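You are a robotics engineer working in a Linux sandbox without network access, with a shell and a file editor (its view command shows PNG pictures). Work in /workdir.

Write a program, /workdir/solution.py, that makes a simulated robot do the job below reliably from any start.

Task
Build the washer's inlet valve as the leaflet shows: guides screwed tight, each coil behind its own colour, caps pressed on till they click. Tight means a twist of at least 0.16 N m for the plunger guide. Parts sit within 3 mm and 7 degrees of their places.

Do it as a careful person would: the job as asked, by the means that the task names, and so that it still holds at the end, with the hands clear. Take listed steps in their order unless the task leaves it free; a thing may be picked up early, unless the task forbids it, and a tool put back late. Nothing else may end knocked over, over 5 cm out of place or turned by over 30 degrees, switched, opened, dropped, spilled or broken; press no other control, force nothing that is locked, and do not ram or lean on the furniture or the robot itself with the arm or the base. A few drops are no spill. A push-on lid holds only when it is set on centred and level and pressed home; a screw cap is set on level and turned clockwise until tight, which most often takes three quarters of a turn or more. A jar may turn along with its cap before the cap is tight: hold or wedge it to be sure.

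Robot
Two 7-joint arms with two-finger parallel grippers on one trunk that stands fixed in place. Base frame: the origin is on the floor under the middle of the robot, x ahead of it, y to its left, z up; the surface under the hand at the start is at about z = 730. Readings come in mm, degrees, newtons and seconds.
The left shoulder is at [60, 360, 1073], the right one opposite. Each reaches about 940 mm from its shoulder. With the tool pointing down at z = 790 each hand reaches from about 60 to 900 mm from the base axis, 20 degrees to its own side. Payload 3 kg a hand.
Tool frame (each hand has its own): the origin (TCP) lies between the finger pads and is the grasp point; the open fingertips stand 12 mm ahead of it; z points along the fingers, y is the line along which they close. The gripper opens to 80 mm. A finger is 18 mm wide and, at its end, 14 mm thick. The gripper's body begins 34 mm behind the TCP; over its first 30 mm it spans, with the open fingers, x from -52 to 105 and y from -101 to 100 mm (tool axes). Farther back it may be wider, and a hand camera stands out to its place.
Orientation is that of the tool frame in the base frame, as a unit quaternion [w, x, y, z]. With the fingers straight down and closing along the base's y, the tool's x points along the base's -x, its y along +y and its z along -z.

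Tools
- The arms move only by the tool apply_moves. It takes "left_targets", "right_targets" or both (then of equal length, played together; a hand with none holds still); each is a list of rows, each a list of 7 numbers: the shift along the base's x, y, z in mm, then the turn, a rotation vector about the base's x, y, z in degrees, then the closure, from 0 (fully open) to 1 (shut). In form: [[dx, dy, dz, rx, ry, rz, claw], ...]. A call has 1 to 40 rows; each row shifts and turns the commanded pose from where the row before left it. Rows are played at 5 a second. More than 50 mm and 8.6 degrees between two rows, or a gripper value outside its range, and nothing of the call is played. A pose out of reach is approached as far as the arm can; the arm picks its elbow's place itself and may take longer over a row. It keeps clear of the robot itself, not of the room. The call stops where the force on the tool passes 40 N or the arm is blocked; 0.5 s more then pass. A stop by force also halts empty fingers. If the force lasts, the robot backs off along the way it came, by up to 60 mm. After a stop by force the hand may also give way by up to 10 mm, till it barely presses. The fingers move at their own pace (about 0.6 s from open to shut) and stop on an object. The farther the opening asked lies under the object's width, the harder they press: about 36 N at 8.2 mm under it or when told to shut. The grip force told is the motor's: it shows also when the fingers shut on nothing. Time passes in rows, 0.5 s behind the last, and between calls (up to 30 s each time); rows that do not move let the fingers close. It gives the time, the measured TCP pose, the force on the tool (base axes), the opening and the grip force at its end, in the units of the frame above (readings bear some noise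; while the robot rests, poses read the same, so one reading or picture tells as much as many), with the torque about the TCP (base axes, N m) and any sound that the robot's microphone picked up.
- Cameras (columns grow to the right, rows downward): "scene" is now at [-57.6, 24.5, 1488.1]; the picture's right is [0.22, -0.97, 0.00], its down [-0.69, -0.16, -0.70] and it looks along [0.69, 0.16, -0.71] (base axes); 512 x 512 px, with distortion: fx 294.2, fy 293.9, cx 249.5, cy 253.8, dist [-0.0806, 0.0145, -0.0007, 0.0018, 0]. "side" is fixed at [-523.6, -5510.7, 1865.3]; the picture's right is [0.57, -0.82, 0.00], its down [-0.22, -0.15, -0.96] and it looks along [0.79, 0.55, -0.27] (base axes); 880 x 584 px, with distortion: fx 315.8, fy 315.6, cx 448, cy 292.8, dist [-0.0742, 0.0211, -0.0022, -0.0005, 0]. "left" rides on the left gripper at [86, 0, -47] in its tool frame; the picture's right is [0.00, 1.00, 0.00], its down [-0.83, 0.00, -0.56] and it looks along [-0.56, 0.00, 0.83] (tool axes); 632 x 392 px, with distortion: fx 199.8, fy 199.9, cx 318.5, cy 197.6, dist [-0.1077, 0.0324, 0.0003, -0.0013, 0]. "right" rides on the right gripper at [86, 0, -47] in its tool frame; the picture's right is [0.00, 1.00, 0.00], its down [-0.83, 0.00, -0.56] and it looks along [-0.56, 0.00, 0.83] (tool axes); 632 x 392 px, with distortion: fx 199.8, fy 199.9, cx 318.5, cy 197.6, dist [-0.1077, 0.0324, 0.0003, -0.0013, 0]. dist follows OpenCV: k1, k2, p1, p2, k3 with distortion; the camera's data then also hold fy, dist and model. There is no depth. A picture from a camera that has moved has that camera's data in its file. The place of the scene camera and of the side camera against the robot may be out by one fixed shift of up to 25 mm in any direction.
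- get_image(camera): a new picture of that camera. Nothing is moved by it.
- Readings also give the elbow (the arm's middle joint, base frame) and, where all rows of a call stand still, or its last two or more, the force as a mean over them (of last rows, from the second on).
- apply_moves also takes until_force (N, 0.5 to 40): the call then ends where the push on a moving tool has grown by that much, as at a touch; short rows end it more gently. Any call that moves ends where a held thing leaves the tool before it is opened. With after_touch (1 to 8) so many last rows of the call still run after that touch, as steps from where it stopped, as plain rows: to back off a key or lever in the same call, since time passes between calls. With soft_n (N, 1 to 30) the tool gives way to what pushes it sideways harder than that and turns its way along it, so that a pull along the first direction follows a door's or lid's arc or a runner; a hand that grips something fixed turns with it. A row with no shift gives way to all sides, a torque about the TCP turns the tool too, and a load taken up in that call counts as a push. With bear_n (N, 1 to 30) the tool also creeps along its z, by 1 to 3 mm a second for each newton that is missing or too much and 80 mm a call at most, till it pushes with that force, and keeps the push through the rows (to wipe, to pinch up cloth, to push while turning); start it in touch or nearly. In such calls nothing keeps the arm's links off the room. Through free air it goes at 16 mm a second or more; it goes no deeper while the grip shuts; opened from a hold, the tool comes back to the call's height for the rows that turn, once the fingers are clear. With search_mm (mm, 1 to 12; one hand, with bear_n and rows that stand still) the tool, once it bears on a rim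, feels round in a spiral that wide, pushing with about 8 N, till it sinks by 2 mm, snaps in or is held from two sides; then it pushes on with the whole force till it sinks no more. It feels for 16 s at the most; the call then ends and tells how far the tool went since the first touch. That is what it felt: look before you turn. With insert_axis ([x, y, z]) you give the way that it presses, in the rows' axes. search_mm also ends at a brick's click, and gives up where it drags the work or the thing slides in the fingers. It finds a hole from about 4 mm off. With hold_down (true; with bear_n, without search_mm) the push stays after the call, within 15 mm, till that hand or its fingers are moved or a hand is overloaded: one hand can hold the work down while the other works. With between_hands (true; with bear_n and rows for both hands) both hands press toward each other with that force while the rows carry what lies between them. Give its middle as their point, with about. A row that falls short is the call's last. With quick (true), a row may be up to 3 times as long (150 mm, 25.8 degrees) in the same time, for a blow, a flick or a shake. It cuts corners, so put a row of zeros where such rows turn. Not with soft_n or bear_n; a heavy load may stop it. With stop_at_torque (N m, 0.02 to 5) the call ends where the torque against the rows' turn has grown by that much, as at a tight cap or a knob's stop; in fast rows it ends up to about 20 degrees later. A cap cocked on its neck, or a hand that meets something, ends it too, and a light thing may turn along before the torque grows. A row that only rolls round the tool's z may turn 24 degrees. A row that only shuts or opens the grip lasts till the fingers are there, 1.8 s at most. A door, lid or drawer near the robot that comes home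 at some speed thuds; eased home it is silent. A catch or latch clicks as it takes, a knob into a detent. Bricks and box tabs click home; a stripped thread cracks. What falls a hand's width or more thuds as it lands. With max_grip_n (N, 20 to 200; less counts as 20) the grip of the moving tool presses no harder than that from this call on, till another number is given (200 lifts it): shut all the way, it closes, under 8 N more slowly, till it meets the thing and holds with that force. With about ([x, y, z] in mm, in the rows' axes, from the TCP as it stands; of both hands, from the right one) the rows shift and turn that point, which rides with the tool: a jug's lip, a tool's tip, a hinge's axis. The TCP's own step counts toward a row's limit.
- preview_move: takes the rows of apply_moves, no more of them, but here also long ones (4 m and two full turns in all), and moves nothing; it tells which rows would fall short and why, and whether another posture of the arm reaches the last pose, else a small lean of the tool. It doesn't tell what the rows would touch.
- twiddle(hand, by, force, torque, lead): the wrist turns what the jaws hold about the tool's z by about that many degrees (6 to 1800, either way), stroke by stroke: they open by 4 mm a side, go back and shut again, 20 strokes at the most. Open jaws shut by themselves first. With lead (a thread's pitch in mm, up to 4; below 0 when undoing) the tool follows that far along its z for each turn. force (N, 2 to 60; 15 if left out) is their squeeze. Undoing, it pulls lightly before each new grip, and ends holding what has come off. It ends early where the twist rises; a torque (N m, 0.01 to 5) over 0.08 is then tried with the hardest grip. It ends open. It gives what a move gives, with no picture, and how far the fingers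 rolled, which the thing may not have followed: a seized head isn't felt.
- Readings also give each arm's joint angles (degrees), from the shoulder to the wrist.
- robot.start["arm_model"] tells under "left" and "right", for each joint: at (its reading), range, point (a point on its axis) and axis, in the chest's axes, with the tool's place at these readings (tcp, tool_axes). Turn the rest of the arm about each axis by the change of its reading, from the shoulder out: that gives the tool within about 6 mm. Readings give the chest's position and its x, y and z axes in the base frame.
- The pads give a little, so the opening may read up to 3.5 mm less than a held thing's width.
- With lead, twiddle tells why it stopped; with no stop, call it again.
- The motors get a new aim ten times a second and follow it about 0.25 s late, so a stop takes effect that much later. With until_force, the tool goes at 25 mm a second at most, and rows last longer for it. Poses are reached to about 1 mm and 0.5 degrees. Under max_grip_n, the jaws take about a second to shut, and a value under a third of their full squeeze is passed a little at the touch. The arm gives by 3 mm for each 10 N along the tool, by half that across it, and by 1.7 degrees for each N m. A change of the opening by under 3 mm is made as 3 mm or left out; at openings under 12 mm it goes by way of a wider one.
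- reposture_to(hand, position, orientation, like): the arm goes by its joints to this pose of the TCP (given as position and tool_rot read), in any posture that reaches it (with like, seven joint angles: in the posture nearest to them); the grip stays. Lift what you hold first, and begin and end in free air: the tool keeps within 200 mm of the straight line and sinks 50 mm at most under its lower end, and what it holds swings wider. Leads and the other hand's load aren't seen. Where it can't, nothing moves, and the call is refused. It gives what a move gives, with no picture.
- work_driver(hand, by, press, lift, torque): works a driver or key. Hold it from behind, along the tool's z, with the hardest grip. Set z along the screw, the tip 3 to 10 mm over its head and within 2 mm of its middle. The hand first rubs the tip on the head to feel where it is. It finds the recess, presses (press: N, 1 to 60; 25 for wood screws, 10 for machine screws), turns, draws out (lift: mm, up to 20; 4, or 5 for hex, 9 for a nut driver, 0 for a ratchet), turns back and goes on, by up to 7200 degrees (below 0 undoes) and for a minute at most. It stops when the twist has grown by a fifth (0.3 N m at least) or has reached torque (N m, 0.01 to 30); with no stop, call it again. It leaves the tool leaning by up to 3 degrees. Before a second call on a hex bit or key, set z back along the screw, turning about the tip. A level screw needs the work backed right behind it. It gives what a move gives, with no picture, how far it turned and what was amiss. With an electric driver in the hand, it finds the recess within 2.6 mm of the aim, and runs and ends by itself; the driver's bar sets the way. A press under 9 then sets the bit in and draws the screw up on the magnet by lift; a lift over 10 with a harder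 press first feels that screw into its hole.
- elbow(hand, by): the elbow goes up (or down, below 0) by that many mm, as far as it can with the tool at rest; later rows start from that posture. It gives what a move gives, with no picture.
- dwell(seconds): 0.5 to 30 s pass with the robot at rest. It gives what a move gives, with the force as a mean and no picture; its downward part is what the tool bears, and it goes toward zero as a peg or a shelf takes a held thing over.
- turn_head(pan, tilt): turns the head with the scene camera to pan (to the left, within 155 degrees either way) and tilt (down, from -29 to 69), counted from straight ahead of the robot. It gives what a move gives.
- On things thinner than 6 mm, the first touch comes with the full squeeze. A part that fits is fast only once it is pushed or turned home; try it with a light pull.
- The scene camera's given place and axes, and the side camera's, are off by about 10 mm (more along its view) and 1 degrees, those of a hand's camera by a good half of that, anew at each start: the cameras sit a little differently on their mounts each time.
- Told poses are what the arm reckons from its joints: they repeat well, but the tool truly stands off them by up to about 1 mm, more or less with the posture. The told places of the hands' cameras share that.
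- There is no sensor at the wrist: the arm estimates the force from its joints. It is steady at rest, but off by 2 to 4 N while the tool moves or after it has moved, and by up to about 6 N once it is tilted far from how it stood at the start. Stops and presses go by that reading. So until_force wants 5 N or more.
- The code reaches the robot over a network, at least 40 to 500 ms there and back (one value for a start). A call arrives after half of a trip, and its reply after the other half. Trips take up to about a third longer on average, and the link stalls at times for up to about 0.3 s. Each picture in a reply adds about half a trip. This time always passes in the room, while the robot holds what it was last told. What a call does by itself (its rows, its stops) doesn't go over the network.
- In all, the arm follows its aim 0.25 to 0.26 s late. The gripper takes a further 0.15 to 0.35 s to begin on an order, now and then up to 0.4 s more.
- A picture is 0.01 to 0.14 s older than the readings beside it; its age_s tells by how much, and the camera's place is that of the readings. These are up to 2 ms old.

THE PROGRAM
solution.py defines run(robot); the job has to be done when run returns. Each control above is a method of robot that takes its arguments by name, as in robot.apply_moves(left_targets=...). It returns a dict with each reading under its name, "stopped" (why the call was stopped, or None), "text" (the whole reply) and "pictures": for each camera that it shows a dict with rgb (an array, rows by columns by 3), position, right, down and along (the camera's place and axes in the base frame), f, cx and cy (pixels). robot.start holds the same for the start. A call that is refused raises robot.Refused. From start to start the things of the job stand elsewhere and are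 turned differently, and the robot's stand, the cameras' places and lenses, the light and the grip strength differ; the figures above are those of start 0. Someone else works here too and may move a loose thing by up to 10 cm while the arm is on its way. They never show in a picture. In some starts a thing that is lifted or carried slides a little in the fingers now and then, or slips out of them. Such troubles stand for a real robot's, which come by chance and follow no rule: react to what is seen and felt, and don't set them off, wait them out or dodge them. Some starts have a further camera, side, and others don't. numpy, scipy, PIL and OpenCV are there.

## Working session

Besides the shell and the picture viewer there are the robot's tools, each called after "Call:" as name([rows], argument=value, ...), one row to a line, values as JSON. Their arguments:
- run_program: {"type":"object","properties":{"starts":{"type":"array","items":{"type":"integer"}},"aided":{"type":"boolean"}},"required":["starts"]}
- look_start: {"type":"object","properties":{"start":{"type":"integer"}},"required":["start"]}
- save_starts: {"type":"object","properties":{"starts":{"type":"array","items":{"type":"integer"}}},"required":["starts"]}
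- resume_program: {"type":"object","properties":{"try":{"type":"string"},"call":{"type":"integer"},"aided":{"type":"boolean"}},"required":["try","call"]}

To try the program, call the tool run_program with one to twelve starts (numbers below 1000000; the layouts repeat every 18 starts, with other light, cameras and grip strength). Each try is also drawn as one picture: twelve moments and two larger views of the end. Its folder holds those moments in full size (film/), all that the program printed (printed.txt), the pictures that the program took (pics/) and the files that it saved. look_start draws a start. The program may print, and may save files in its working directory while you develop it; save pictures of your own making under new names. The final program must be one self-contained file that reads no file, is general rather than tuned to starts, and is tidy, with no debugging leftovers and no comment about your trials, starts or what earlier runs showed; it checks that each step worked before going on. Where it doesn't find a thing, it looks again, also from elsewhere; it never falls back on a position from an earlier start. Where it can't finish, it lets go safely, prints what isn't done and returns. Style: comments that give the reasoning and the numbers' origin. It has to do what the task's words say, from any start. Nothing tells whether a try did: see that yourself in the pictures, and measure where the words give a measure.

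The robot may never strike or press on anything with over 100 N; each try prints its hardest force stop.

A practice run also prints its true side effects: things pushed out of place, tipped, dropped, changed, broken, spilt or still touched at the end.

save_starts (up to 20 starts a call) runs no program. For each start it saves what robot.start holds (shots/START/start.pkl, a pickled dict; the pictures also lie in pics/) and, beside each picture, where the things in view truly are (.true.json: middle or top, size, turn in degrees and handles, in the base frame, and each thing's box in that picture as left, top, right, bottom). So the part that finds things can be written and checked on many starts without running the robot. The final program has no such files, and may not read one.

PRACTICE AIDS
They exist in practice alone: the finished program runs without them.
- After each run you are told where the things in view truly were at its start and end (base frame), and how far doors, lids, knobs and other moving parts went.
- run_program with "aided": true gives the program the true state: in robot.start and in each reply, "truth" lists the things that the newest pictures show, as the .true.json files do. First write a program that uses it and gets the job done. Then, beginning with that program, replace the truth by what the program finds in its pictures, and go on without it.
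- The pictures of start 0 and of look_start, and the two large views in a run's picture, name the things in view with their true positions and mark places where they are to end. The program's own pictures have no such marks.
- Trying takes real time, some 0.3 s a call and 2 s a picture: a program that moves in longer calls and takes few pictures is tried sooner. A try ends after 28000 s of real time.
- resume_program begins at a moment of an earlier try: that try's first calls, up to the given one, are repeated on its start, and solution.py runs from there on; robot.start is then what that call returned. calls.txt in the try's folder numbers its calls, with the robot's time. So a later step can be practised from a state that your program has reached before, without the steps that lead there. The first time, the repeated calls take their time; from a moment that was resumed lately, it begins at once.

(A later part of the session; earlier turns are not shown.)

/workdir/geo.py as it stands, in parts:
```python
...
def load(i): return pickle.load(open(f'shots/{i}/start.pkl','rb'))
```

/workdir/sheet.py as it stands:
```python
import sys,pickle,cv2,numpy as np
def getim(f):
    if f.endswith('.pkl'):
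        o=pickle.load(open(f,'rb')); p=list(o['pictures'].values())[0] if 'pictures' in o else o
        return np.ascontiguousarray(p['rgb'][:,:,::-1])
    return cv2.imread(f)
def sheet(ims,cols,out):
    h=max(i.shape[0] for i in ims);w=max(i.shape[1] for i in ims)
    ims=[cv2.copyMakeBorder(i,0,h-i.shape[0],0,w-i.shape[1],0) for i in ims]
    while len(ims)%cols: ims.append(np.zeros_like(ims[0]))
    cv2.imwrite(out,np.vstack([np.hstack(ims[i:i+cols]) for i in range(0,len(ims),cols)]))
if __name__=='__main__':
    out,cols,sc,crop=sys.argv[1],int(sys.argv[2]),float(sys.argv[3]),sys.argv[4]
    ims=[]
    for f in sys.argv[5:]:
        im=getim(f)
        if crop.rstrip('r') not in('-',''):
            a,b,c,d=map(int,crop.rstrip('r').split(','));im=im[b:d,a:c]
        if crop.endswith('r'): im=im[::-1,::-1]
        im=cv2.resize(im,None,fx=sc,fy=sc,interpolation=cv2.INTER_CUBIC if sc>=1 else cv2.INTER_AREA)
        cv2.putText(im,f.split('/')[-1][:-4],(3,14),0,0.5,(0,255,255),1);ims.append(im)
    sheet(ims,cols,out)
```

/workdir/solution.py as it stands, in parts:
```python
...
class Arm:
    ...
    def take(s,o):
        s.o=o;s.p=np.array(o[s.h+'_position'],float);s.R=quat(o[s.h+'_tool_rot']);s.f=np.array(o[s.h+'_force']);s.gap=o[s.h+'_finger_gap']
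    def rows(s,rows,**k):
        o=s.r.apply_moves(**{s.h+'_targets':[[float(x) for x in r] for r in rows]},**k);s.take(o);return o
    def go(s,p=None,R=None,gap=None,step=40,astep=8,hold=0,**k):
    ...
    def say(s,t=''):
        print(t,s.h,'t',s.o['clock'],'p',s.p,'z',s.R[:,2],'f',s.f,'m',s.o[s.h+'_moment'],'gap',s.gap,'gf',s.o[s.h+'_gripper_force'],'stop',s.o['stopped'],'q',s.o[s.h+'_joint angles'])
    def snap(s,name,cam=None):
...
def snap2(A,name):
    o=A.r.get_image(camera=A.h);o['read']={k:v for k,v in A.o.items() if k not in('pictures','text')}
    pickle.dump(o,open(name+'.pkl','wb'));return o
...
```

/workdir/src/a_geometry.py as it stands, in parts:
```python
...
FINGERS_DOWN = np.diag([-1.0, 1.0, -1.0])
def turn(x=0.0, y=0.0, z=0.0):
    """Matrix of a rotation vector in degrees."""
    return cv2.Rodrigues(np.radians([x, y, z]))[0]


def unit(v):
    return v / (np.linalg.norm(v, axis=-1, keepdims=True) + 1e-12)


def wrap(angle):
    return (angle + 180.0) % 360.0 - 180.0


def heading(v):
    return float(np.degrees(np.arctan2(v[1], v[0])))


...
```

```bash
cd /workdir && python3 - <<'E'
import pickle,json,glob,numpy as np
for i in range(18):
    s=pickle.load(open(f'shots/{i}/start.pkl','rb'))
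    th={}
    for f in glob.glob(f'shots/{i}/pics/*.true.json'):
        t=json.load(open(f))
        for x in (t['things'] if 'things' in t else list(t.values())[0]): th[(x['name'],tuple(x['centre']))]=x
    caps=sorted([k[1] for k in th if 'cap' in k[0]],key=lambda c:c[1])
    print(i,s['left_position'],s['right_position'],s['left_tool_rot'],s['chest position'],len(th),caps)
print(json.load(open('shots/0/pics/000_left.true.json')).keys())
E
python3 sheet.py tmp/a.png 2 2.2 150,235,490,375 runs/005_start8/fing80.pkl runs/005_start8/fing50.pkl runs/005_start8/fing25.pkl runs/005_start8/fing0.pkl
```

```text
0 [591.1, 366.0, 1053.2] [610.9, -105.5, 1051.6] [-0.001, 0.0, 1.0, 0.0] [-0.2, 0.0, 1072.8] 16 [(645.0, -154.0, 746.0), (645.0, -92.0, 746.0), (645.0, -30.0, 746.0)]
1 [545.3, 342.6, 1041.2] [482.4, -51.8, 1043.9] [0.0, 0.0, 1.0, 0.0] [0.0, -0.0, 1073.0] 16 [(712.0, -184.0, 746.0), (695.0, -142.0, 746.0), (712.0, -94.0, 746.0)]
2 [436.9, 336.3, 992.2] [573.4, -154.9, 1085.6] [-0.001, 0.001, 1.0, 0.0] [0.0, -0.0, 1072.9] 16 [(545.0, -204.0, 746.0), (545.0, -142.0, 746.0), (558.0, -77.0, 746.0)]
3 [580.0, 280.1, 987.9] [505.7, -135.0, 1053.6] [0.001, 0.0, 1.0, 0.0] [0.0, 0.0, 1073.0] 16 [(602.0, -292.0, 746.0), (595.0, -242.0, 746.0), (595.0, -180.0, 746.0)]
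4 [567.6, 254.1, 1085.4] [626.3, -124.7, 1086.3] [-0.001, 0.0, 1.0, 0.0] [-0.0, 0.2, 1073.0] 16 [(645.0, -254.0, 746.0), (642.0, -211.0, 746.0), (645.0, -130.0, 746.0)]
5 [591.3, 340.2, 1014.3] [649.1, -236.4, 1018.5] [0.0, 0.0, 1.0, 0.0] [-0.0, 0.0, 1072.9] 16 [(645.0, -204.0, 746.0), (645.0, -142.0, 746.0), (645.0, -80.0, 746.0)]
6 [525.6, 355.8, 1009.2] [678.3, -168.8, 1085.9] [0.0, -0.001, 1.0, 0.0] [0.0, -0.1, 1073.2] 16 [(695.0, -154.0, 746.0), (695.0, -92.0, 746.0), (695.0, -30.0, 746.0)]
7 [507.1, 80.6, 1014.1] [454.8, -254.4, 1078.8] [0.0, 0.001, 1.0, 0.0] [0.1, 0.2, 1072.9] 16 [(479.0, -350.0, 746.0), (495.0, -292.0, 746.0), (495.0, -230.0, 746.0)]
8 [534.1, 329.6, 1030.8] [594.1, -151.7, 1009.2] [0.001, -0.001, 1.0, 0.0] [-0.1, 0.1, 1072.9] 16 [(545.0, -304.0, 746.0), (545.0, -242.0, 746.0), (541.0, -191.0, 746.0)]
9 [652.4, 199.4, 986.3] [494.5, -292.0, 1074.6] [0.0, 0.001, 1.0, 0.0] [0.1, 0.1, 1072.9] 16 [(535.0, -358.0, 746.0), (545.0, -292.0, 746.0), (545.0, -230.0, 746.0)]
10 [505.4, 350.4, 1048.5] [536.8, -119.6, 984.1] [0.0, 0.0, 1.0, 0.0] [0.1, 0.1, 1073.0] 16 [(595.0, -204.0, 746.0), (595.0, -142.0, 746.0), (591.0, -66.0, 746.0)]
11 [656.0, 233.0, 1052.9] [669.2, -198.8, 1083.7] [0.0, 0.0, 1.0, 0.0] [0.0, 0.1, 1072.9] 16 [(595.0, -254.0, 746.0), (595.0, -192.0, 746.0), (595.0, -130.0, 746.0)]
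12 [515.0, 196.8, 1039.5] [603.0, -267.9, 1068.9] [-0.001, 0.001, 1.0, -0.001] [0.2, -0.0, 1073.0] 16 [(639.0, -284.0, 746.0), (645.0, -242.0, 746.0), (645.0, -180.0, 746.0)]
13 [659.2, 228.2, 1071.4] [528.0, -167.3, 1031.3] [0.0, 0.0, 1.0, 0.0] [-0.1, -0.0, 1073.1] 16 [(595.0, -304.0, 746.0), (595.0, -242.0, 746.0), (595.0, -180.0, 746.0)]
14 [489.9, 232.2, 1017.8] [645.5, -213.2, 1036.4] [0.0, 0.0, 1.0, 0.0] [-0.1, 0.1, 1073.0] 16 [(645.0, -304.0, 746.0), (645.0, -242.0, 746.0), (631.0, -201.0, 746.0)]
15 [608.2, 291.7, 1007.2] [533.8, -185.0, 986.8] [0.0, 0.0, 1.0, 0.0] [0.1, 0.0, 1073.0] 16 [(595.0, -323.0, 746.0), (595.0, -242.0, 746.0), (595.0, -180.0, 746.0)]
16 [488.5, 338.4, 1023.4] [409.0, -36.6, 1089.6] [0.001, 0.0, 1.0, 0.0] [-0.0, 0.0, 1073.0] 16 [(495.0, -254.0, 746.0), (490.0, -207.0, 746.0), (495.0, -130.0, 746.0)]
17 [593.3, 248.4, 1077.2] [608.2, -287.9, 1010.7] [0.0, -0.001, 1.0, -0.001] [0.1, 0.1, 1073.1] 16 [(645.0, -304.0, 746.0), (645.0, -242.0, 746.0), (661.0, -170.0, 746.0)]
dict_keys(['time_s', 'things'])
```

View /workdir/tmp/a.png

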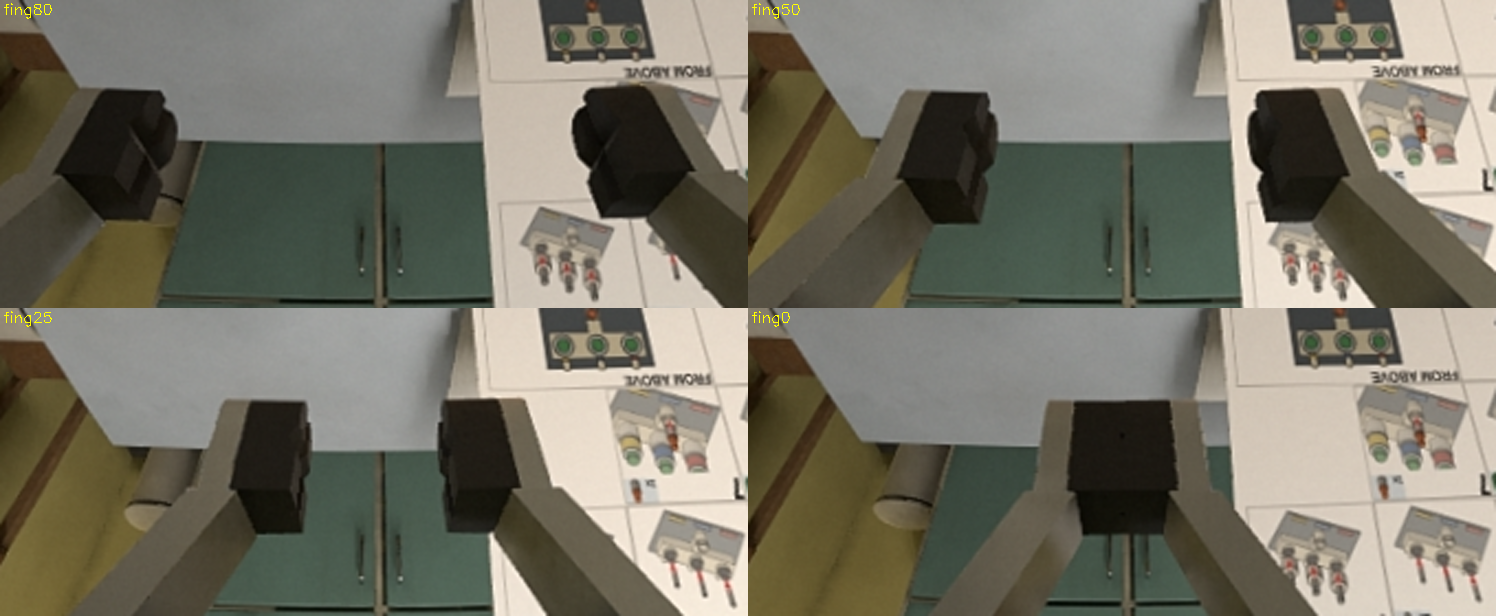

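```bash
cd /workdir && cat > src/b_hand.py <<'E'


class Failed(Exception):
    """A step didn't work; the caller may look again and try once more."""


# A pose is [x, y, z, yaw, pitch]. The jaws always close along a level line, so that they keep an
# upright part upright. At yaw 0 the camera is on the robot's side; pitch above 0 raises it.

def tool_axes(pose):
    return turn(z=pose[3]) @ turn(y=pose[4]) @ FINGERS_DOWN


def raised(pose, by):
    return pose + [0, 0, by, 0, 0]


def between(a, b, step=40.0, turn_step=8.0):
    """Poses from a (left out) to b, within a row's limits of 50 mm and 8.6 degrees."""
    d = np.subtract(b, a)
    n = int(np.ceil(max(np.linalg.norm(d[:3]) / step, np.hypot(*d[3:]) / turn_step, 1e-6)))
    return [a + d * (i + 1) / n for i in range(n)]


class Hand:
    """One arm with its gripper and camera."""

    # From arm_model: the wrist lies 207 mm behind the TCP and 88 mm aside, and upper arm plus
    # forearm stretch to 719 mm.
    WRIST_BEHIND, WRIST_ASIDE, STRETCH = 207.0, 88.0, 712.0

    def __init__(self, robot, side):
        self.robot, self.side = robot, side
        self.sign = 1 if side == "left" else -1
        arm = robot.start["arm_model"][side]
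        self.shoulder = np.add(robot.start["chest position"], arm["point"][0])
        self.roll_range = np.sort(self.sign * np.array(arm["range"][6]))
        # The camera in the tool frame, as the task gives it; calibration corrects both.
        self.eye = np.array([86.0, 0.0, -47.0])
        self.eye_axes = np.array([[0, -0.827, -0.562], [1, 0, 0], [0, -0.562, 0.827]])
        self.opening = 80.0
        self.read(robot.start)

    def read(self, reply):
        self.reply = reply
        self.position = np.array(reply[self.side + "_position"], float)
        w, x, y, z = reply[self.side + "_tool_rot"]
        self.axes = Rotation.from_quat([x, y, z, w]).as_matrix()
        self.gap = reply[self.side + "_finger_gap"]
        # The last joint tells which of the equal yaws, 360 degrees apart, the wrist is wound to.
        wound = self.bearing(self.position) + self.sign * reply[self.side + "_joint angles"][6]
        yaw = wound + wrap(heading(self.axes[:, 1]) - 90 - wound)
        fingers = turn(z=-yaw) @ self.axes[:, 2]
        self.pose = np.r_[self.position, yaw, np.degrees(np.arctan2(-fingers[0], -fingers[2]))]

    def bearing(self, point):
        return heading(point[:2] - self.shoulder[:2])

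    def stretch(self, pose):
        """Distance from the shoulder to the wrist, with the wrist set off toward the shoulder."""
        fingers = tool_axes(pose)[:, 2]
        arm = pose[:3] - self.WRIST_BEHIND * fingers - self.shoulder
        along = arm @ fingers
        return np.hypot(along, np.linalg.norm(arm - along * fingers) - self.WRIST_ASIDE)

    def may_reach(self, pose):
        """A quick estimate; 25 degrees of the last joint are left for the elbow's drift."""
        roll = pose[3] - self.bearing(pose)
        return (self.stretch(pose) < self.STRETCH
                and self.roll_range[0] + 25 < roll < self.roll_range[1] - 25)

    def drawn_in(self, pose):
        """The pose, moved toward the shoulder until the arm is no longer stretched."""
        pose = np.array(pose, float)
        while self.stretch(pose) > self.STRETCH - 15:
            pose[:2] += 5 * unit(self.shoulder[:2] - pose[:2])
        return pose

    def rows(self, poses):
        position, axes, rows = self.position, self.axes, []
        for pose in poses:
            spin = Rotation.from_matrix(tool_axes(pose) @ axes.T).as_rotvec(degrees=True)
            rows.append([*map(float, np.r_[pose[:3] - position, spin]), 1 - self.opening / 80])
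            position, axes = pose[:3], tool_axes(pose)
        return {self.side + "_targets": rows}

    def play(self, poses, **options):
        self.read(self.robot.apply_moves(**self.rows(poses), **options))
        return self.reply

    def miss(self, pose):
        """How far the tool is from a pose; a degree counts as a millimetre."""
        return np.linalg.norm(self.pose - pose)

    def go(self, *stops, step=40.0):
        """Moves through the given poses and checks that the last one is reached."""
        poses = [self.pose]
        for stop in stops:
            poses += between(poses[-1], stop, step)
        for i in range(1, len(poses), 38):
            stretch = poses[i:i + 38]
            stopped = self.play(stretch + stretch[-1:])["stopped"]
            if not stopped and 3 < self.miss(stretch[-1]) < 8:
                stopped = self.play(stretch[-1:] * 2)["stopped"]
            if stopped or self.miss(stretch[-1]) > 3:
                raise Failed(f"the {self.side} hand didn't arrive ({stopped or 'out of reach'})")

    def jaws(self, opening, **options):
        self.opening = float(np.clip(opening, 0, 80))
        self.play([self.pose] * 3, **options)

    def look(self):
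        return View(self, self.robot.get_image(camera=self.side)["pictures"][self.side])
E
cat > body.py <<'E'
import pickle,time
np.set_printoptions(precision=2,suppress=True,linewidth=200)
class View:
    def __init__(s,hand,pic): s.d=dict(side=hand.side,pic=pic,position=hand.position,axes=hand.axes,gap=hand.gap,pose=hand.pose,q=hand.reply[hand.side+'_joint angles'])
def run(robot):
    H={s:Hand(robot,s) for s in('left','right')}
    tr=robot.start['truth']
    caps=np.array([t['centre'] for t in tr if 'cap' in t['name']])
    best=None
    for x in range(590,800,50):
        for y in range(-70,140,50):
            e=sum(min(np.linalg.norm(caps[:,:2]-[x-95,y-222+k],axis=1).min(),25) for k in(-62,0,62))
            if best is None or e<best[0]: best=(e,x,y)
    V=np.array([best[1],best[2],770.]);print('valve',V)
    out=[];truth={}
    def snap(h,tag):
        o=robot.get_image(camera=h.side);v=View(h,o['pictures'][h.side]).d;v['tag']=tag;v['truth']=o.get('truth');out.append(v)
        print(tag,h.side,h.pose,h.gap,v['q'],o.get('clock'))
    park=lambda h:np.array([380,h.sign*450,1050,0,0.])
    H['right'].go(raised(H['right'].pose,1050-H['right'].pose[2]),park(H['right']))
    for h in H.values():
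        az=h.bearing(V)
        for dy,pitch,dist,gap in((0,0,230,80),(-60,0,190,55),(60,0,190,30),(0,-18,190,12),(0,22,190,80)):
            pose=np.array([0,0,0,az+dy,pitch]);R=tool_axes(pose)
            d=unit(h.eye_axes@[0,-.22,1])
            pose[:3]=V+[-25,0,0]-R@(h.eye+dist*d);pose=h.drawn_in(pose)
            h.opening=gap
            try: h.go(pose)
            except Failed as e: print(e,h.reply['text'][-300:])
            if gap==80 and pitch==0:
                for k in range(3):
                    print('res',h.pose-pose);h.play([pose]*2)
            snap(h,'cal')
        for x,y in((-170,90),(-80,90),(10,90),(10,290),(-80,290),(-170,290)):
            pose=h.drawn_in([V[0]+x,V[1]+h.sign*y,935,0,0])
            try: h.go(pose)
            except Failed as e: print(e,h.reply['text'][-300:])
            snap(h,'survey')
        h.go(park(h))
    print(h.reply['clock'])
    pickle.dump(dict(views=out,valve=V,start=robot.start),open('data.pkl','wb'))
E
cat src/a_geometry.py src/b_hand.py body.py > solution.py
```

```text
(no output)
```

Call:
run_program(starts=[0,1,2], aided=true)

```text
start 0: the program ran to its end; ended at 61 s after 53 calls; force stops 0; side effects: none; picture: runs/012_start0/film.png
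truly, at the start (base frame, mm): diaphragm middle [579.0, 151.0, 751.0], turned -98.0 degrees; plunger middle [809.0, 179.0, 758.0], turned 85.0 degrees; red coil middle [733.0, -135.0, 753.0], turned -90.0 degrees; diaphragm middle [822.0, 235.0, 751.0], turned -23.0 degrees; plunger middle [618.0, 49.0, 758.0], turned -148.0 degrees; blue coil middle [585.0, -33.0, 753.0], turned -135.0 degrees; diaphragm middle [808.0, 368.0, 751.0], turned -174.0 degrees; plunger middle [667.0, 480.0, 735.0], turned -1.0 degrees; yellow coil middle [738.0, -50.0, 753.0], turned -90.0 degrees; inlet filter middle [507.0, 96.0, 762.0], turned -33.0 degrees; plunger guide middle [749.0, 288.0, 760.0], turned 79.0 degrees; coil cap middle [645.0, -30.0, 746.0], turned -90.0 degrees; plunger guide middle [755.0, 380.0, 771.0], turned -90.0 degrees; coil cap middle [645.0, -92.0, 746.0], turned -90.0 degrees; plunger guide middle [659.0, 399.0, 760.0], turned -178.0 degrees; coil cap middle [645.0, -154.0, 746.0], turned -90.0 degrees
truly, at the end (base frame, mm): diaphragm middle [579.0, 151.0, 751.0], turned -98.0 degrees; plunger middle [809.0, 179.0, 758.0], turned 85.0 degrees; red coil middle [733.0, -135.0, 753.0], turned -90.0 degrees; diaphragm middle [822.0, 235.0, 751.0], turned -23.0 degrees; plunger middle [618.0, 49.0, 758.0], turned -148.0 degrees; blue coil middle [585.0, -33.0, 753.0], turned -135.0 degrees; diaphragm middle [808.0, 368.0, 751.0], turned -174.0 degrees; plunger middle [667.0, 480.0, 735.0], turned -1.0 degrees; yellow coil middle [738.0, -50.0, 753.0], turned -90.0 degrees; inlet filter middle [507.0, 96.0, 762.0], turned -33.0 degrees; plunger guide middle [749.0, 288.0, 760.0], turned 79.0 degrees; coil cap middle [645.0, -30.0, 746.0], turned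 -90.0 degrees; plunger guide middle [755.0, 380.0, 771.0], turned -90.0 degrees; coil cap middle [645.0, -92.0, 746.0], turned -90.0 degrees; plunger guide middle [659.0, 399.0, 760.0], turned -178.0 degrees; coil cap middle [645.0, -154.0, 746.0], turned -90.0 degrees
valve [740. 130. 770.]
res [ 0.31  0.5   0.14 -0.07  0.04]
res [-0.39 -0.7   0.04 -0.07 -0.26]
res [0.71 0.6  0.04 0.04 0.43]
cal left [715.2  130.1  936.6  -18.64  -0.08] 80.0 [12.7, 33.5, 8.1, 91.0, -5.6, 55.8, 3.9] None
cal left [718.8  114.3  899.4  -78.72  -0.23] 55.0 [5.7, 39.3, 18.1, 89.1, -13.7, 53.7, -50.7] None
cal left [726.4  140.1  899.7   41.22   0.25] 29.9 [21.2, 37.7, -3.6, 89.5, 3.0, 53.0, 57.7] None
cal left [691.5  137.9  898.2  -18.66 -18.32] 12.0 [11.9, 27.4, 7.2, 114.3, -8.9, 20.4, 7.0] None
cal left [717.7  129.2  884.1  -18.69  22.24] 79.8 [15.1, 56.1, 7.6, 56.9, -5.7, 89.5, 3.1] None
survey left [570.1  220.9  935.    -0.12  -0.23] 79.8 [9.0, 7.8, 6.2, 130.8, -0.9, 41.2, 15.7] None
survey left [660.1  219.9  935.3    0.23   0.11] 79.8 [8.5, 20.8, 5.0, 111.5, -2.7, 48.0, 15.2] None
survey left [749.7  219.7  934.9    0.23   0.  ] 79.8 [8.0, 35.2, 4.3, 88.2, -2.8, 56.7, 13.2] None
survey left [750.2  420.1  934.8   -0.23   0.  ] 79.8 [-5.7, 33.2, 0.9, 91.5, -1.0, 55.3, -4.7] None
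survey left [659.9  419.8  935.2   -0.34  -0.23] 79.8 [-6.6, 18.6, 1.0, 114.9, -0.2, 46.4, -5.9] None
survey left [569.8  420.7  935.1    0.23  -0.11] 79.8 [-7.3, 5.5, 0.5, 133.8, 0.2, 40.6, -6.7] None
res [-0.07 -0.11 -0.16 -0.13 -0.22]
res [ 0.43 -0.51 -0.56  0.23  0.33]
res [ 0.43  0.59  0.64 -0.13 -0.11]
cal right [683.3  105.5  936.4   35.64  -0.11] 80.0 [31.9, 52.8, 8.6, 57.9, -7.4, 69.7, 4.1] None
cal right [692.9   97.7  899.3  -24.13   0.11] 55.0 [36.3, 55.8, -0.8, 57.5, 0.8, 66.7, 59.6] None
cal right [677.9  117.4  899.7   95.59   0.09] 29.9 [27.9, 56.9, 17.5, 57.6, -16.0, 67.5, -51.6] None
cal right [694.9  115.4  898.    35.78 -18.23] 12.0 [31.7, 47.1, 6.7, 79.4, -7.8, 35.7, 5.3] None
cal right [616.7   55.6  884.3   35.87  21.99] 79.8 [32.6, 55.1, 7.2, 58.7, -5.2, 88.5, 3.2] None
survey right [570.6   39.9  935.4    0.11  -0.11] 79.8 [35.7, 25.6, 2.7, 103.8, -1.4, 50.4, 38.9] None
survey right [660.1   39.4  934.     0.11   0.23] 79.8 [33.5, 38.6, 0.2, 82.4, 0.1, 59.1, 33.5] None
survey right [732.4   30.7  935.5    0.11   0.23] 79.8 [30.3, 52.8, -0.2, 57.5, 0.4, 69.9, 29.9] None
survey right [ 750.1  -160.1   935.4    -0.23   -0.23] 79.8 [18.0, 37.9, -2.3, 83.5, 1.4, 58.5, 15.7] None
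survey right [ 659.5  -160.    934.2     0.23   -0.  ] 79.8 [20.0, 23.2, -1.7, 107.9, 1.0, 48.9, 17.6] None
survey right [ 570.5  -160.2   935.5    -0.34   -0.  ] 79.8 [22.1, 10.6, -0.7, 126.7, 0.2, 42.7, 21.6] None
61.4

start 1: the program ran to its end; ended at 62 s after 53 calls; force stops 0; side effects: none; picture: runs/012_start1/film.png
truly, at the start (base frame, mm): diaphragm middle [529.0, 283.0, 741.0], turned -36.0 degrees; plunger middle [888.0, 361.0, 758.0], turned 54.0 degrees; red coil middle [783.0, -185.0, 753.0], turned -90.0 degrees; diaphragm middle [749.0, 333.0, 751.0], turned -96.0 degrees; plunger middle [722.0, 233.0, 758.0], turned -109.0 degrees; blue coil middle [633.0, -109.0, 753.0], turned -142.0 degrees; diaphragm middle [861.0, 268.0, 751.0], turned 82.0 degrees; plunger middle [554.0, 24.0, 758.0], turned 173.0 degrees; yellow coil middle [788.0, -100.0, 753.0], turned -90.0 degrees; inlet filter middle [578.0, 80.0, 762.0], turned 133.0 degrees; plunger guide middle [790.0, 250.0, 771.0], turned -90.0 degrees; coil cap middle [712.0, -94.0, 746.0], turned 76.0 degrees; plunger guide middle [805.0, 330.0, 771.0], turned -90.0 degrees; coil cap middle [695.0, -142.0, 746.0], turned -90.0 degrees; plunger guide middle [690.0, 365.0, 771.0], turned -90.0 degrees; coil cap middle [712.0, -184.0, 746.0], turned 76.0 degrees
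truly, at the end (base frame, mm): diaphragm middle [529.0, 283.0, 741.0], turned -36.0 degrees; plunger middle [888.0, 361.0, 758.0], turned 54.0 degrees; red coil middle [783.0, -185.0, 753.0], turned -90.0 degrees; diaphragm middle [749.0, 333.0, 751.0], turned -96.0 degrees; plunger middle [722.0, 233.0, 758.0], turned -109.0 degrees; blue coil middle [633.0, -109.0, 753.0], turned -142.0 degrees; diaphragm middle [861.0, 268.0, 751.0], turned 82.0 degrees; plunger middle [554.0, 24.0, 758.0], turned 173.0 degrees; yellow coil middle [788.0, -100.0, 753.0], turned -90.0 degrees; inlet filter middle [578.0, 80.0, 762.0], turned 133.0 degrees; plunger guide middle [790.0, 250.0, 771.0], turned -90.0 degrees; coil cap middle [712.0, -94.0, 746.0], turned 76.0 degrees; plunger guide middle [805.0, 330.0, 771.0], turned -90.0 degrees; coil cap middle [695.0, -142.0, 746.0], turned -90.0 degrees; plunger guide middle [690.0, 365.0, 771.0], turned -90.0 degrees; coil cap middle [712.0, -184.0, 746.0], turned 76.0 degrees
valve [790.  80. 770.]
res [-0.28 -0.18 -0.26  0.14 -0.02]
res [ 0.62  0.62 -0.06 -0.33 -0.02]
res [-0.48  0.02  1.04  0.14 -0.02]
cal left [765.1   78.8  936.4  -20.73   0.1 ] 80.2 [16.2, 47.5, 8.7, 67.2, -7.6, 65.9, 4.4] None
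cal left [768.3   64.7  898.7  -81.4   -0.07] 55.1 [11.3, 53.2, 18.2, 64.5, -15.9, 64.6, -51.9] None
cal left [776.8   90.8  899.8   39.62   0.11] 30.0 [22.0, 51.3, -2.3, 65.4, 2.0, 63.4, 59.3] None
cal left [741.1   88.7  898.2  -21.46 -18.13] 12.2 [13.9, 36.8, 8.5, 98.0, -10.2, 27.7, 6.7] None
cal left [707.5  103.7  883.5  -20.94  21.75] 80.2 [16.4, 55.5, 8.9, 58.3, -6.3, 88.5, 3.4] None
survey left [620.4  170.5  935.8    0.23   0.23] 80.2 [12.1, 17.1, 6.9, 117.1, -2.8, 46.1, 20.8] None
survey left [709.7  169.7  934.2    0.    -0.11] 80.2 [11.4, 30.5, 5.7, 96.1, -3.6, 53.4, 18.6] None
survey left [800.1  169.9  934.9   -0.     0.11] 80.2 [11.4, 48.6, 4.8, 65.1, -3.9, 66.5, 16.1] None
survey left [800.2 370.2 935.6  -0.   -0. ] 80.2 [-2.6, 42.6, 2.6, 75.4, -2.0, 62.0, 0.2] None
survey left [709.8  370.3  935.2    0.    -0.11] 80.2 [-3.3, 25.9, 2.7, 103.4, -1.6, 50.6, 0.1] None
survey left [619.8  369.8  934.6    0.    -0.11] 80.2 [-3.8, 12.4, 2.9, 124.3, -0.9, 43.2, -0.3] None
res [ 0.43 -0.1  -1.06 -0.23  0.47]
res [ 0.63 -0.2   0.74  0.25 -0.11]
res [-0.87  0.3   0.34 -0.23 -0.11]
cal right [719.4   50.8  936.9   31.32  -0.11] 80.2 [33.6, 52.2, -3.0, 58.5, 2.5, 69.3, -0.4] None
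cal right [731.6   44.7  899.1  -29.07   0.03] 55.1 [37.4, 57.4, -11.5, 55.6, 10.5, 67.8, 56.3] None
cal right [718.5   66.   899.    91.21  -0.08] 30.0 [28.5, 57.1, 8.0, 55.7, -7.2, 67.5, -55.6] None
cal right [743.4   66.3  898.6   30.8  -18.18] 12.2 [35.4, 49.5, -4.7, 74.9, 5.0, 37.6, -1.2] None
cal right [652.5    9.3  884.4   31.45  21.93] 80.2 [34.2, 56.0, -4.1, 56.8, 3.2, 89.2, -0.9] None
survey right [620.9  -10.5  934.6   -0.34   0.23] 80.2 [40.6, 28.1, -9.9, 100.3, 6.3, 52.1, 28.2] None
survey right [710.2  -10.2  934.     0.46   0.23] 80.2 [35.0, 42.8, -9.4, 75.7, 7.1, 62.3, 24.4] None
survey right [763.8  -27.1  935.5   -0.11  -0.34] 80.2 [30.5, 52.8, -9.1, 58.1, 7.7, 69.4, 22.4] None
survey right [ 799.3  -209.8   935.2     0.      0.11] 80.2 [19.8, 46.7, -12.5, 69.3, 9.9, 65.1, 7.0] None
survey right [ 709.3 -210.   934.8    0.    -0. ] 80.2 [24.6, 29.3, -13.2, 98.8, 7.9, 52.8, 8.2] None
survey right [ 620.4  -210.4   935.1    -0.11    0.11] 80.2 [27.8, 15.7, -13.3, 119.9, 5.5, 45.0, 11.2] None
61.9

start 2: the program ran to its end; ended at 71 s after 53 calls; force stops 0; side effects: none; picture: runs/012_start2/film.png
truly, at the start (base frame, mm): diaphragm middle [628.0, 441.0, 741.0], turned 6.0 degrees; plunger middle [689.0, 389.0, 758.0], turned 10.0 degrees; red coil middle [632.0, -185.0, 753.0], turned -90.0 degrees; diaphragm middle [712.0, 238.0, 751.0], turned 140.0 degrees; plunger middle [418.0, 67.0, 758.0], turned -161.0 degrees; blue coil middle [464.0, -75.0, 753.0], turned 28.0 degrees; diaphragm middle [488.0, 358.0, 751.0], turned -55.0 degrees; plunger middle [629.0, 370.0, 758.0], turned -65.0 degrees; yellow coil middle [637.0, -100.0, 753.0], turned -90.0 degrees; inlet filter middle [454.0, -279.0, 740.0], turned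 -179.0 degrees; plunger guide middle [658.0, 234.0, 760.0], turned -7.0 degrees; coil cap middle [558.0, -77.0, 746.0], turned -149.0 degrees; plunger guide middle [655.0, 330.0, 771.0], turned -90.0 degrees; coil cap middle [545.0, -142.0, 746.0], turned -90.0 degrees; plunger guide middle [540.0, 365.0, 771.0], turned -90.0 degrees; coil cap middle [545.0, -204.0, 746.0], turned -90.0 degrees
truly, at the end (base frame, mm): diaphragm middle [628.0, 441.0, 741.0], turned 6.0 degrees; plunger middle [689.0, 389.0, 758.0], turned 10.0 degrees; red coil middle [632.0, -185.0, 753.0], turned -90.0 degrees; diaphragm middle [712.0, 238.0, 751.0], turned 140.0 degrees; plunger middle [418.0, 67.0, 758.0], turned -161.0 degrees; blue coil middle [464.0, -75.0, 753.0], turned 28.0 degrees; diaphragm middle [488.0, 358.0, 751.0], turned -55.0 degrees; plunger middle [629.0, 370.0, 758.0], turned -65.0 degrees; yellow coil middle [637.0, -100.0, 753.0], turned -90.0 degrees; inlet filter middle [454.0, -279.0, 740.0], turned -179.0 degrees; plunger guide middle [658.0, 234.0, 760.0], turned -7.0 degrees; coil cap middle [558.0, -77.0, 746.0], turned -149.0 degrees; plunger guide middle [655.0, 330.0, 771.0], turned -90.0 degrees; coil cap middle [545.0, -142.0, 746.0], turned -90.0 degrees; plunger guide middle [540.0, 365.0, 771.0], turned -90.0 degrees; coil cap middle [545.0, -204.0, 746.0], turned -90.0 degrees
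valve [640.  80. 770.]
res [-0.46 -0.43 -0.76  0.12  0.11]
res [-0.46  0.07  0.44  0.12  0.11]
res [ 1.04 -0.13  0.44 -0.36 -0.22]
cal left [615.2   79.9  936.   -25.54  -0.22] 80.0 [12.8, 22.1, 15.0, 110.3, -7.7, 48.3, 6.3] None
cal left [616.    64.7  899.5  -85.87   0.32] 55.0 [6.1, 28.2, 23.6, 108.8, -15.5, 46.3, -47.9] None
cal left [627.2   88.6  899.2   34.19  -0.08] 30.0 [23.0, 25.8, 2.7, 109.6, -1.7, 44.4, 60.9] None
cal left [592.1   91.2  897.9  -25.58 -18.34] 12.0 [13.9, 18.2, 11.6, 130.0, -14.1, 14.3, 11.8] None
cal left [671.    52.7  883.5  -25.65  22.21] 79.8 [18.8, 52.6, 12.6, 64.1, -8.8, 86.6, 5.1] None
survey left [469.6  170.   935.5   -0.    -0.11] 79.8 [11.5, -3.9, 13.5, 145.7, 1.6, 37.9, 23.7] None
survey left [560.8  169.7  934.2   -0.11   0.23] 79.8 [9.6, 9.1, 11.2, 129.1, -2.5, 42.2, 22.4] None
survey left [649.4  170.5  935.7    0.34  -0.  ] 79.8 [9.1, 21.3, 9.3, 110.9, -4.7, 48.1, 21.2] None
survey left [650.   370.3  935.3   -0.34  -0.23] 79.8 [-4.6, 16.7, 3.7, 117.8, -1.5, 45.3, -0.2] None
survey left [559.2  369.5  934.9   -0.23   0.23] 79.8 [-4.9, 3.6, 3.8, 136.4, -0.3, 40.2, -1.1] None
survey left [471.3  369.9  934.5    0.11  -0.11] 79.8 [-4.8, -10.1, 3.5, 153.1, 1.1, 36.9, -2.1] None
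res [-0.39  1.03 -0.16  0.01 -0.04]
res [ 0.51 -0.37 -0.26  0.01 -0.04]
res [-0.39  0.33 -0.16  0.01  0.11]
cal right [615.9   80.4  937.2   37.2   -0.04] 80.0 [31.8, 36.3, 8.2, 86.4, -5.6, 57.6, 4.3] None
cal right [629.8   73.7  899.4  -22.73   0.16] 55.0 [39.0, 40.2, -2.2, 85.2, 2.0, 54.6, 58.8] None
cal right [613.1   94.8  899.3   97.29  -0.23] 30.0 [24.2, 41.8, 19.4, 85.2, -15.5, 55.3, -49.5] None
cal right [594.    64.4  898.4   37.12 -18.16] 12.0 [32.0, 29.1, 6.4, 111.2, -8.0, 22.0, 7.0] None
cal right [606.6   72.   883.    37.3   22.24] 80.0 [34.2, 56.0, 7.1, 57.3, -5.1, 89.2, 3.1] None
survey right [468.9  -10.7  935.4   -0.23  -0.  ] 80.0 [36.0, 9.1, 4.5, 128.9, -1.1, 42.0, 41.4] None
survey right [560.7  -10.   935.    -0.11   0.11] 80.0 [32.4, 20.0, 2.7, 112.8, -1.2, 47.4, 35.8] None
survey right [650.7  -10.1  934.9    0.34   0.  ] 80.0 [29.3, 32.1, 1.6, 93.2, -1.2, 54.7, 31.0] None
survey right [ 649.8  -210.3   935.3    -0.11   -0.23] 80.0 [16.3, 19.4, -2.1, 113.7, 1.0, 46.7, 13.6] None
survey right [ 559.9  -210.3   935.     -0.11    0.11] 80.0 [17.9, 6.8, -1.2, 132.0, 0.2, 41.2, 16.6] None
survey right [ 470.2  -209.9   935.3    -0.11    0.11] 80.0 [19.4, -6.0, 0.7, 148.3, 0.1, 37.8, 20.1] None
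71.3
```

```bash
cd /workdir; ls runs; cat runs/*_start1/printed.txt | cut -c1-200
```

```text
002_start14
003_start0
004_start16
005_start8
006_start16
007_start16
008_start16
009_start16
010_start16
011_start16
012_start0
012_start1
012_start2
valve [790.  80. 770.]
res [-0.28 -0.18 -0.26  0.14 -0.02]
res [ 0.62  0.62 -0.06 -0.33 -0.02]
res [-0.48  0.02  1.04  0.14 -0.02]
cal left [765.1   78.8  936.4  -20.73   0.1 ] 80.2 [16.2, 47.5, 8.7, 67.2, -7.6, 65.9, 4.4] None
cal left [768.3   64.7  898.7  -81.4   -0.07] 55.1 [11.3, 53.2, 18.2, 64.5, -15.9, 64.6, -51.9] None
cal left [776.8   90.8  899.8   39.62   0.11] 30.0 [22.0, 51.3, -2.3, 65.4, 2.0, 63.4, 59.3] None
cal left [741.1   88.7  898.2  -21.46 -18.13] 12.2 [13.9, 36.8, 8.5, 98.0, -10.2, 27.7, 6.7] None
cal left [707.5  103.7  883.5  -20.94  21.75] 80.2 [16.4, 55.5, 8.9, 58.3, -6.3, 88.5, 3.4] None
survey left [620.4  170.5  935.8    0.23   0.23] 80.2 [12.1, 17.1, 6.9, 117.1, -2.8, 46.1, 20.8] None
survey left [709.7  169.7  934.2    0.    -0.11] 80.2 [11.4, 30.5, 5.7, 96.1, -3.6, 53.4, 18.6] None
survey left [800.1  169.9  934.9   -0.     0.11] 80.2 [11.4, 48.6, 4.8, 65.1, -3.9, 66.5, 16.1] None
survey left [800.2 370.2 935.6  -0.   -0. ] 80.2 [-2.6, 42.6, 2.6, 75.4, -2.0, 62.0, 0.2] None
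survey left [709.8  370.3  935.2    0.    -0.11] 80.2 [-3.3, 25.9, 2.7, 103.4, -1.6, 50.6, 0.1] None
survey left [619.8  369.8  934.6    0.    -0.11] 80.2 [-3.8, 12.4, 2.9, 124.3, -0.9, 43.2, -0.3] None
res [ 0.43 -0.1  -1.06 -0.23  0.47]
res [ 0.63 -0.2   0.74  0.25 -0.11]
res [-0.87  0.3   0.34 -0.23 -0.11]
cal right [719.4   50.8  936.9   31.32  -0.11] 80.2 [33.6, 52.2, -3.0, 58.5, 2.5, 69.3, -0.4] None
cal right [731.6   44.7  899.1  -29.07   0.03] 55.1 [37.4, 57.4, -11.5, 55.6, 10.5, 67.8, 56.3] None
cal right [718.5   66.   899.    91.21  -0.08] 30.0 [28.5, 57.1, 8.0, 55.7, -7.2, 67.5, -55.6] None
cal right [743.4   66.3  898.6   30.8  -18.18] 12.2 [35.4, 49.5, -4.7, 74.9, 5.0, 37.6, -1.2] None
cal right [652.5    9.3  884.4   31.45  21.93] 80.2 [34.2, 56.0, -4.1, 56.8, 3.2, 89.2, -0.9] None
survey right [620.9  -10.5  934.6   -0.34   0.23] 80.2 [40.6, 28.1, -9.9, 100.3, 6.3, 52.1, 28.2] None
survey right [710.2  -10.2  934.     0.46   0.23] 80.2 [35.0, 42.8, -9.4, 75.7, 7.1, 62.3, 24.4] None
survey right [763.8  -27.1  935.5   -0.11  -0.34] 80.2 [30.5, 52.8, -9.1, 58.1, 7.7, 69.4, 22.4] None
survey right [ 799.3  -209.8   935.2     0.      0.11] 80.2 [19.8, 46.7, -12.5, 69.3, 9.9, 65.1, 7.0] None
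survey right [ 709.3 -210.   934.8    0.    -0. ] 80.2 [24.6, 29.3, -13.2, 98.8, 7.9, 52.8, 8.2] None
survey right [ 620.4  -210.4   935.1    -0.11    0.11] 80.2 [27.8, 15.7, -13.3, 119.9, 5.5, 45.0, 11.2] None
61.9
```

```bash
cd /workdir && cat > dv.py <<'E'
import pickle,glob,numpy as np,cv2,sheet
np.set_printoptions(precision=2,suppress=True,linewidth=200)
def data(n): return pickle.load(open(sorted(glob.glob(f'runs/*_start{n}/data.pkl'))[-1],'rb'))
def show(ims,cols,out='tmp/a.png'): sheet.sheet([np.ascontiguousarray(i[:,:,::-1]) if i.ndim==3 else cv2.cvtColor(i,cv2.COLOR_GRAY2BGR) for i in ims],cols,out)
E
python3 -c "
from dv import *
d=data(2);V=[v for v in d['views'] if v['tag']=='survey']
show([v['pic']['rgb'][:330] for v in V],3)
for v in d['views']:
    p=v['pic'];Rc=np.array([p['right'],p['down'],p['along']]).T
    print(v['side'],v['axes'].T@(p['position']-v['position']),(v['axes'].T@Rc)[:,2]*57.3,(v['axes'].T@Rc)[0,0]*57.3,p['age_s'])
print(d['views'][0]['truth'][:2])
"
```

```text
left [ 86.58   0.7  -46.54] [-32.14  -0.01  47.44] 0.01008355478403949 0.12
left [ 86.93  -0.54 -46.71] [-32.27  -0.12  47.35] -0.028827524622512486 0.097
left [ 85.49   1.18 -46.82] [-32.14   0.01  47.44] -0.018522093517020374 0.125
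left [ 87.14   0.42 -47.01] [-32.06  -0.11  47.49] 0.020801968973428557 0.125
left [ 86.49   0.7  -46.46] [-32.17  -0.06  47.42] -0.007876416863489616 0.101
left [ 86.31   1.21 -46.88] [-32.11  -0.02  47.46] -0.11447371143144289 0.124
left [ 86.49   1.23 -46.75] [-32.15  -0.1   47.44] -0.05761973240133801 0.122
left [ 86.69   1.31 -46.6 ] [-32.23  -0.08  47.38] -0.07449178774212255 0.13
left [ 86.32   1.08 -46.65] [-32.14   0.05  47.44] 0.07444669322298811 0.112
left [ 86.09   1.26 -46.76] [-32.14  -0.06  47.44] -0.028853986368109 0.1
left [ 87.2    1.07 -46.67] [-32.1   -0.09  47.47] -0.06865681436637126 0.098
right [ 85.29   0.82 -47.45] [-32.22  -0.01  47.38] -0.027037836488200715 0.116
right [ 86.19   0.87 -47.76] [-32.2   -0.03  47.4 ] 0.10846328580264523 0.106
right [ 84.86   0.09 -47.94] [-32.2    0.04  47.4 ] -0.055982896473378306 0.12
right [ 84.95   0.28 -47.55] [-32.06  -0.05  47.49] 0.04041039597958431 0.12
right [ 85.47   0.43 -47.92] [-32.18   0.    47.41] -0.0004748307494917869 0.109
right [ 85.3    0.46 -47.7 ] [-32.16   0.01  47.43] 0.06303041255834982 0.128
right [ 85.9    0.73 -47.63] [-32.2   -0.06  47.4 ] -0.040201290177419656 0.126
right [ 85.7    0.82 -48.  ] [-32.22  -0.03  47.38] 0.011456080719192845 0.124
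right [ 85.81   0.82 -47.64] [-32.13  -0.06  47.44] 0.06328193512838927 0.123
right [ 85.4    1.13 -48.03] [-32.15  -0.05  47.43] 0.017041180737638526 0.097
right [ 85.5    0.83 -47.83] [-32.14  -0.06  47.43] -0.00016021047957904454 0.118
[{'name': 'diaphragm', 'centre': [628.0, 441.0, 741.0], 'size': [25.0, 25.0, 22.0], 'yaw': 6.0, 'tilt': 103, 'foot_top_z': [725.0, 756.0]}, {'name': 'plunger', 'centre': [689.0, 389.0, 758.0], 'size': [10.0, 10.0, 36.0], 'yaw': 10.0, 'tilt': 0, 'foot_top_z': [740.0, 776.0]}]
```

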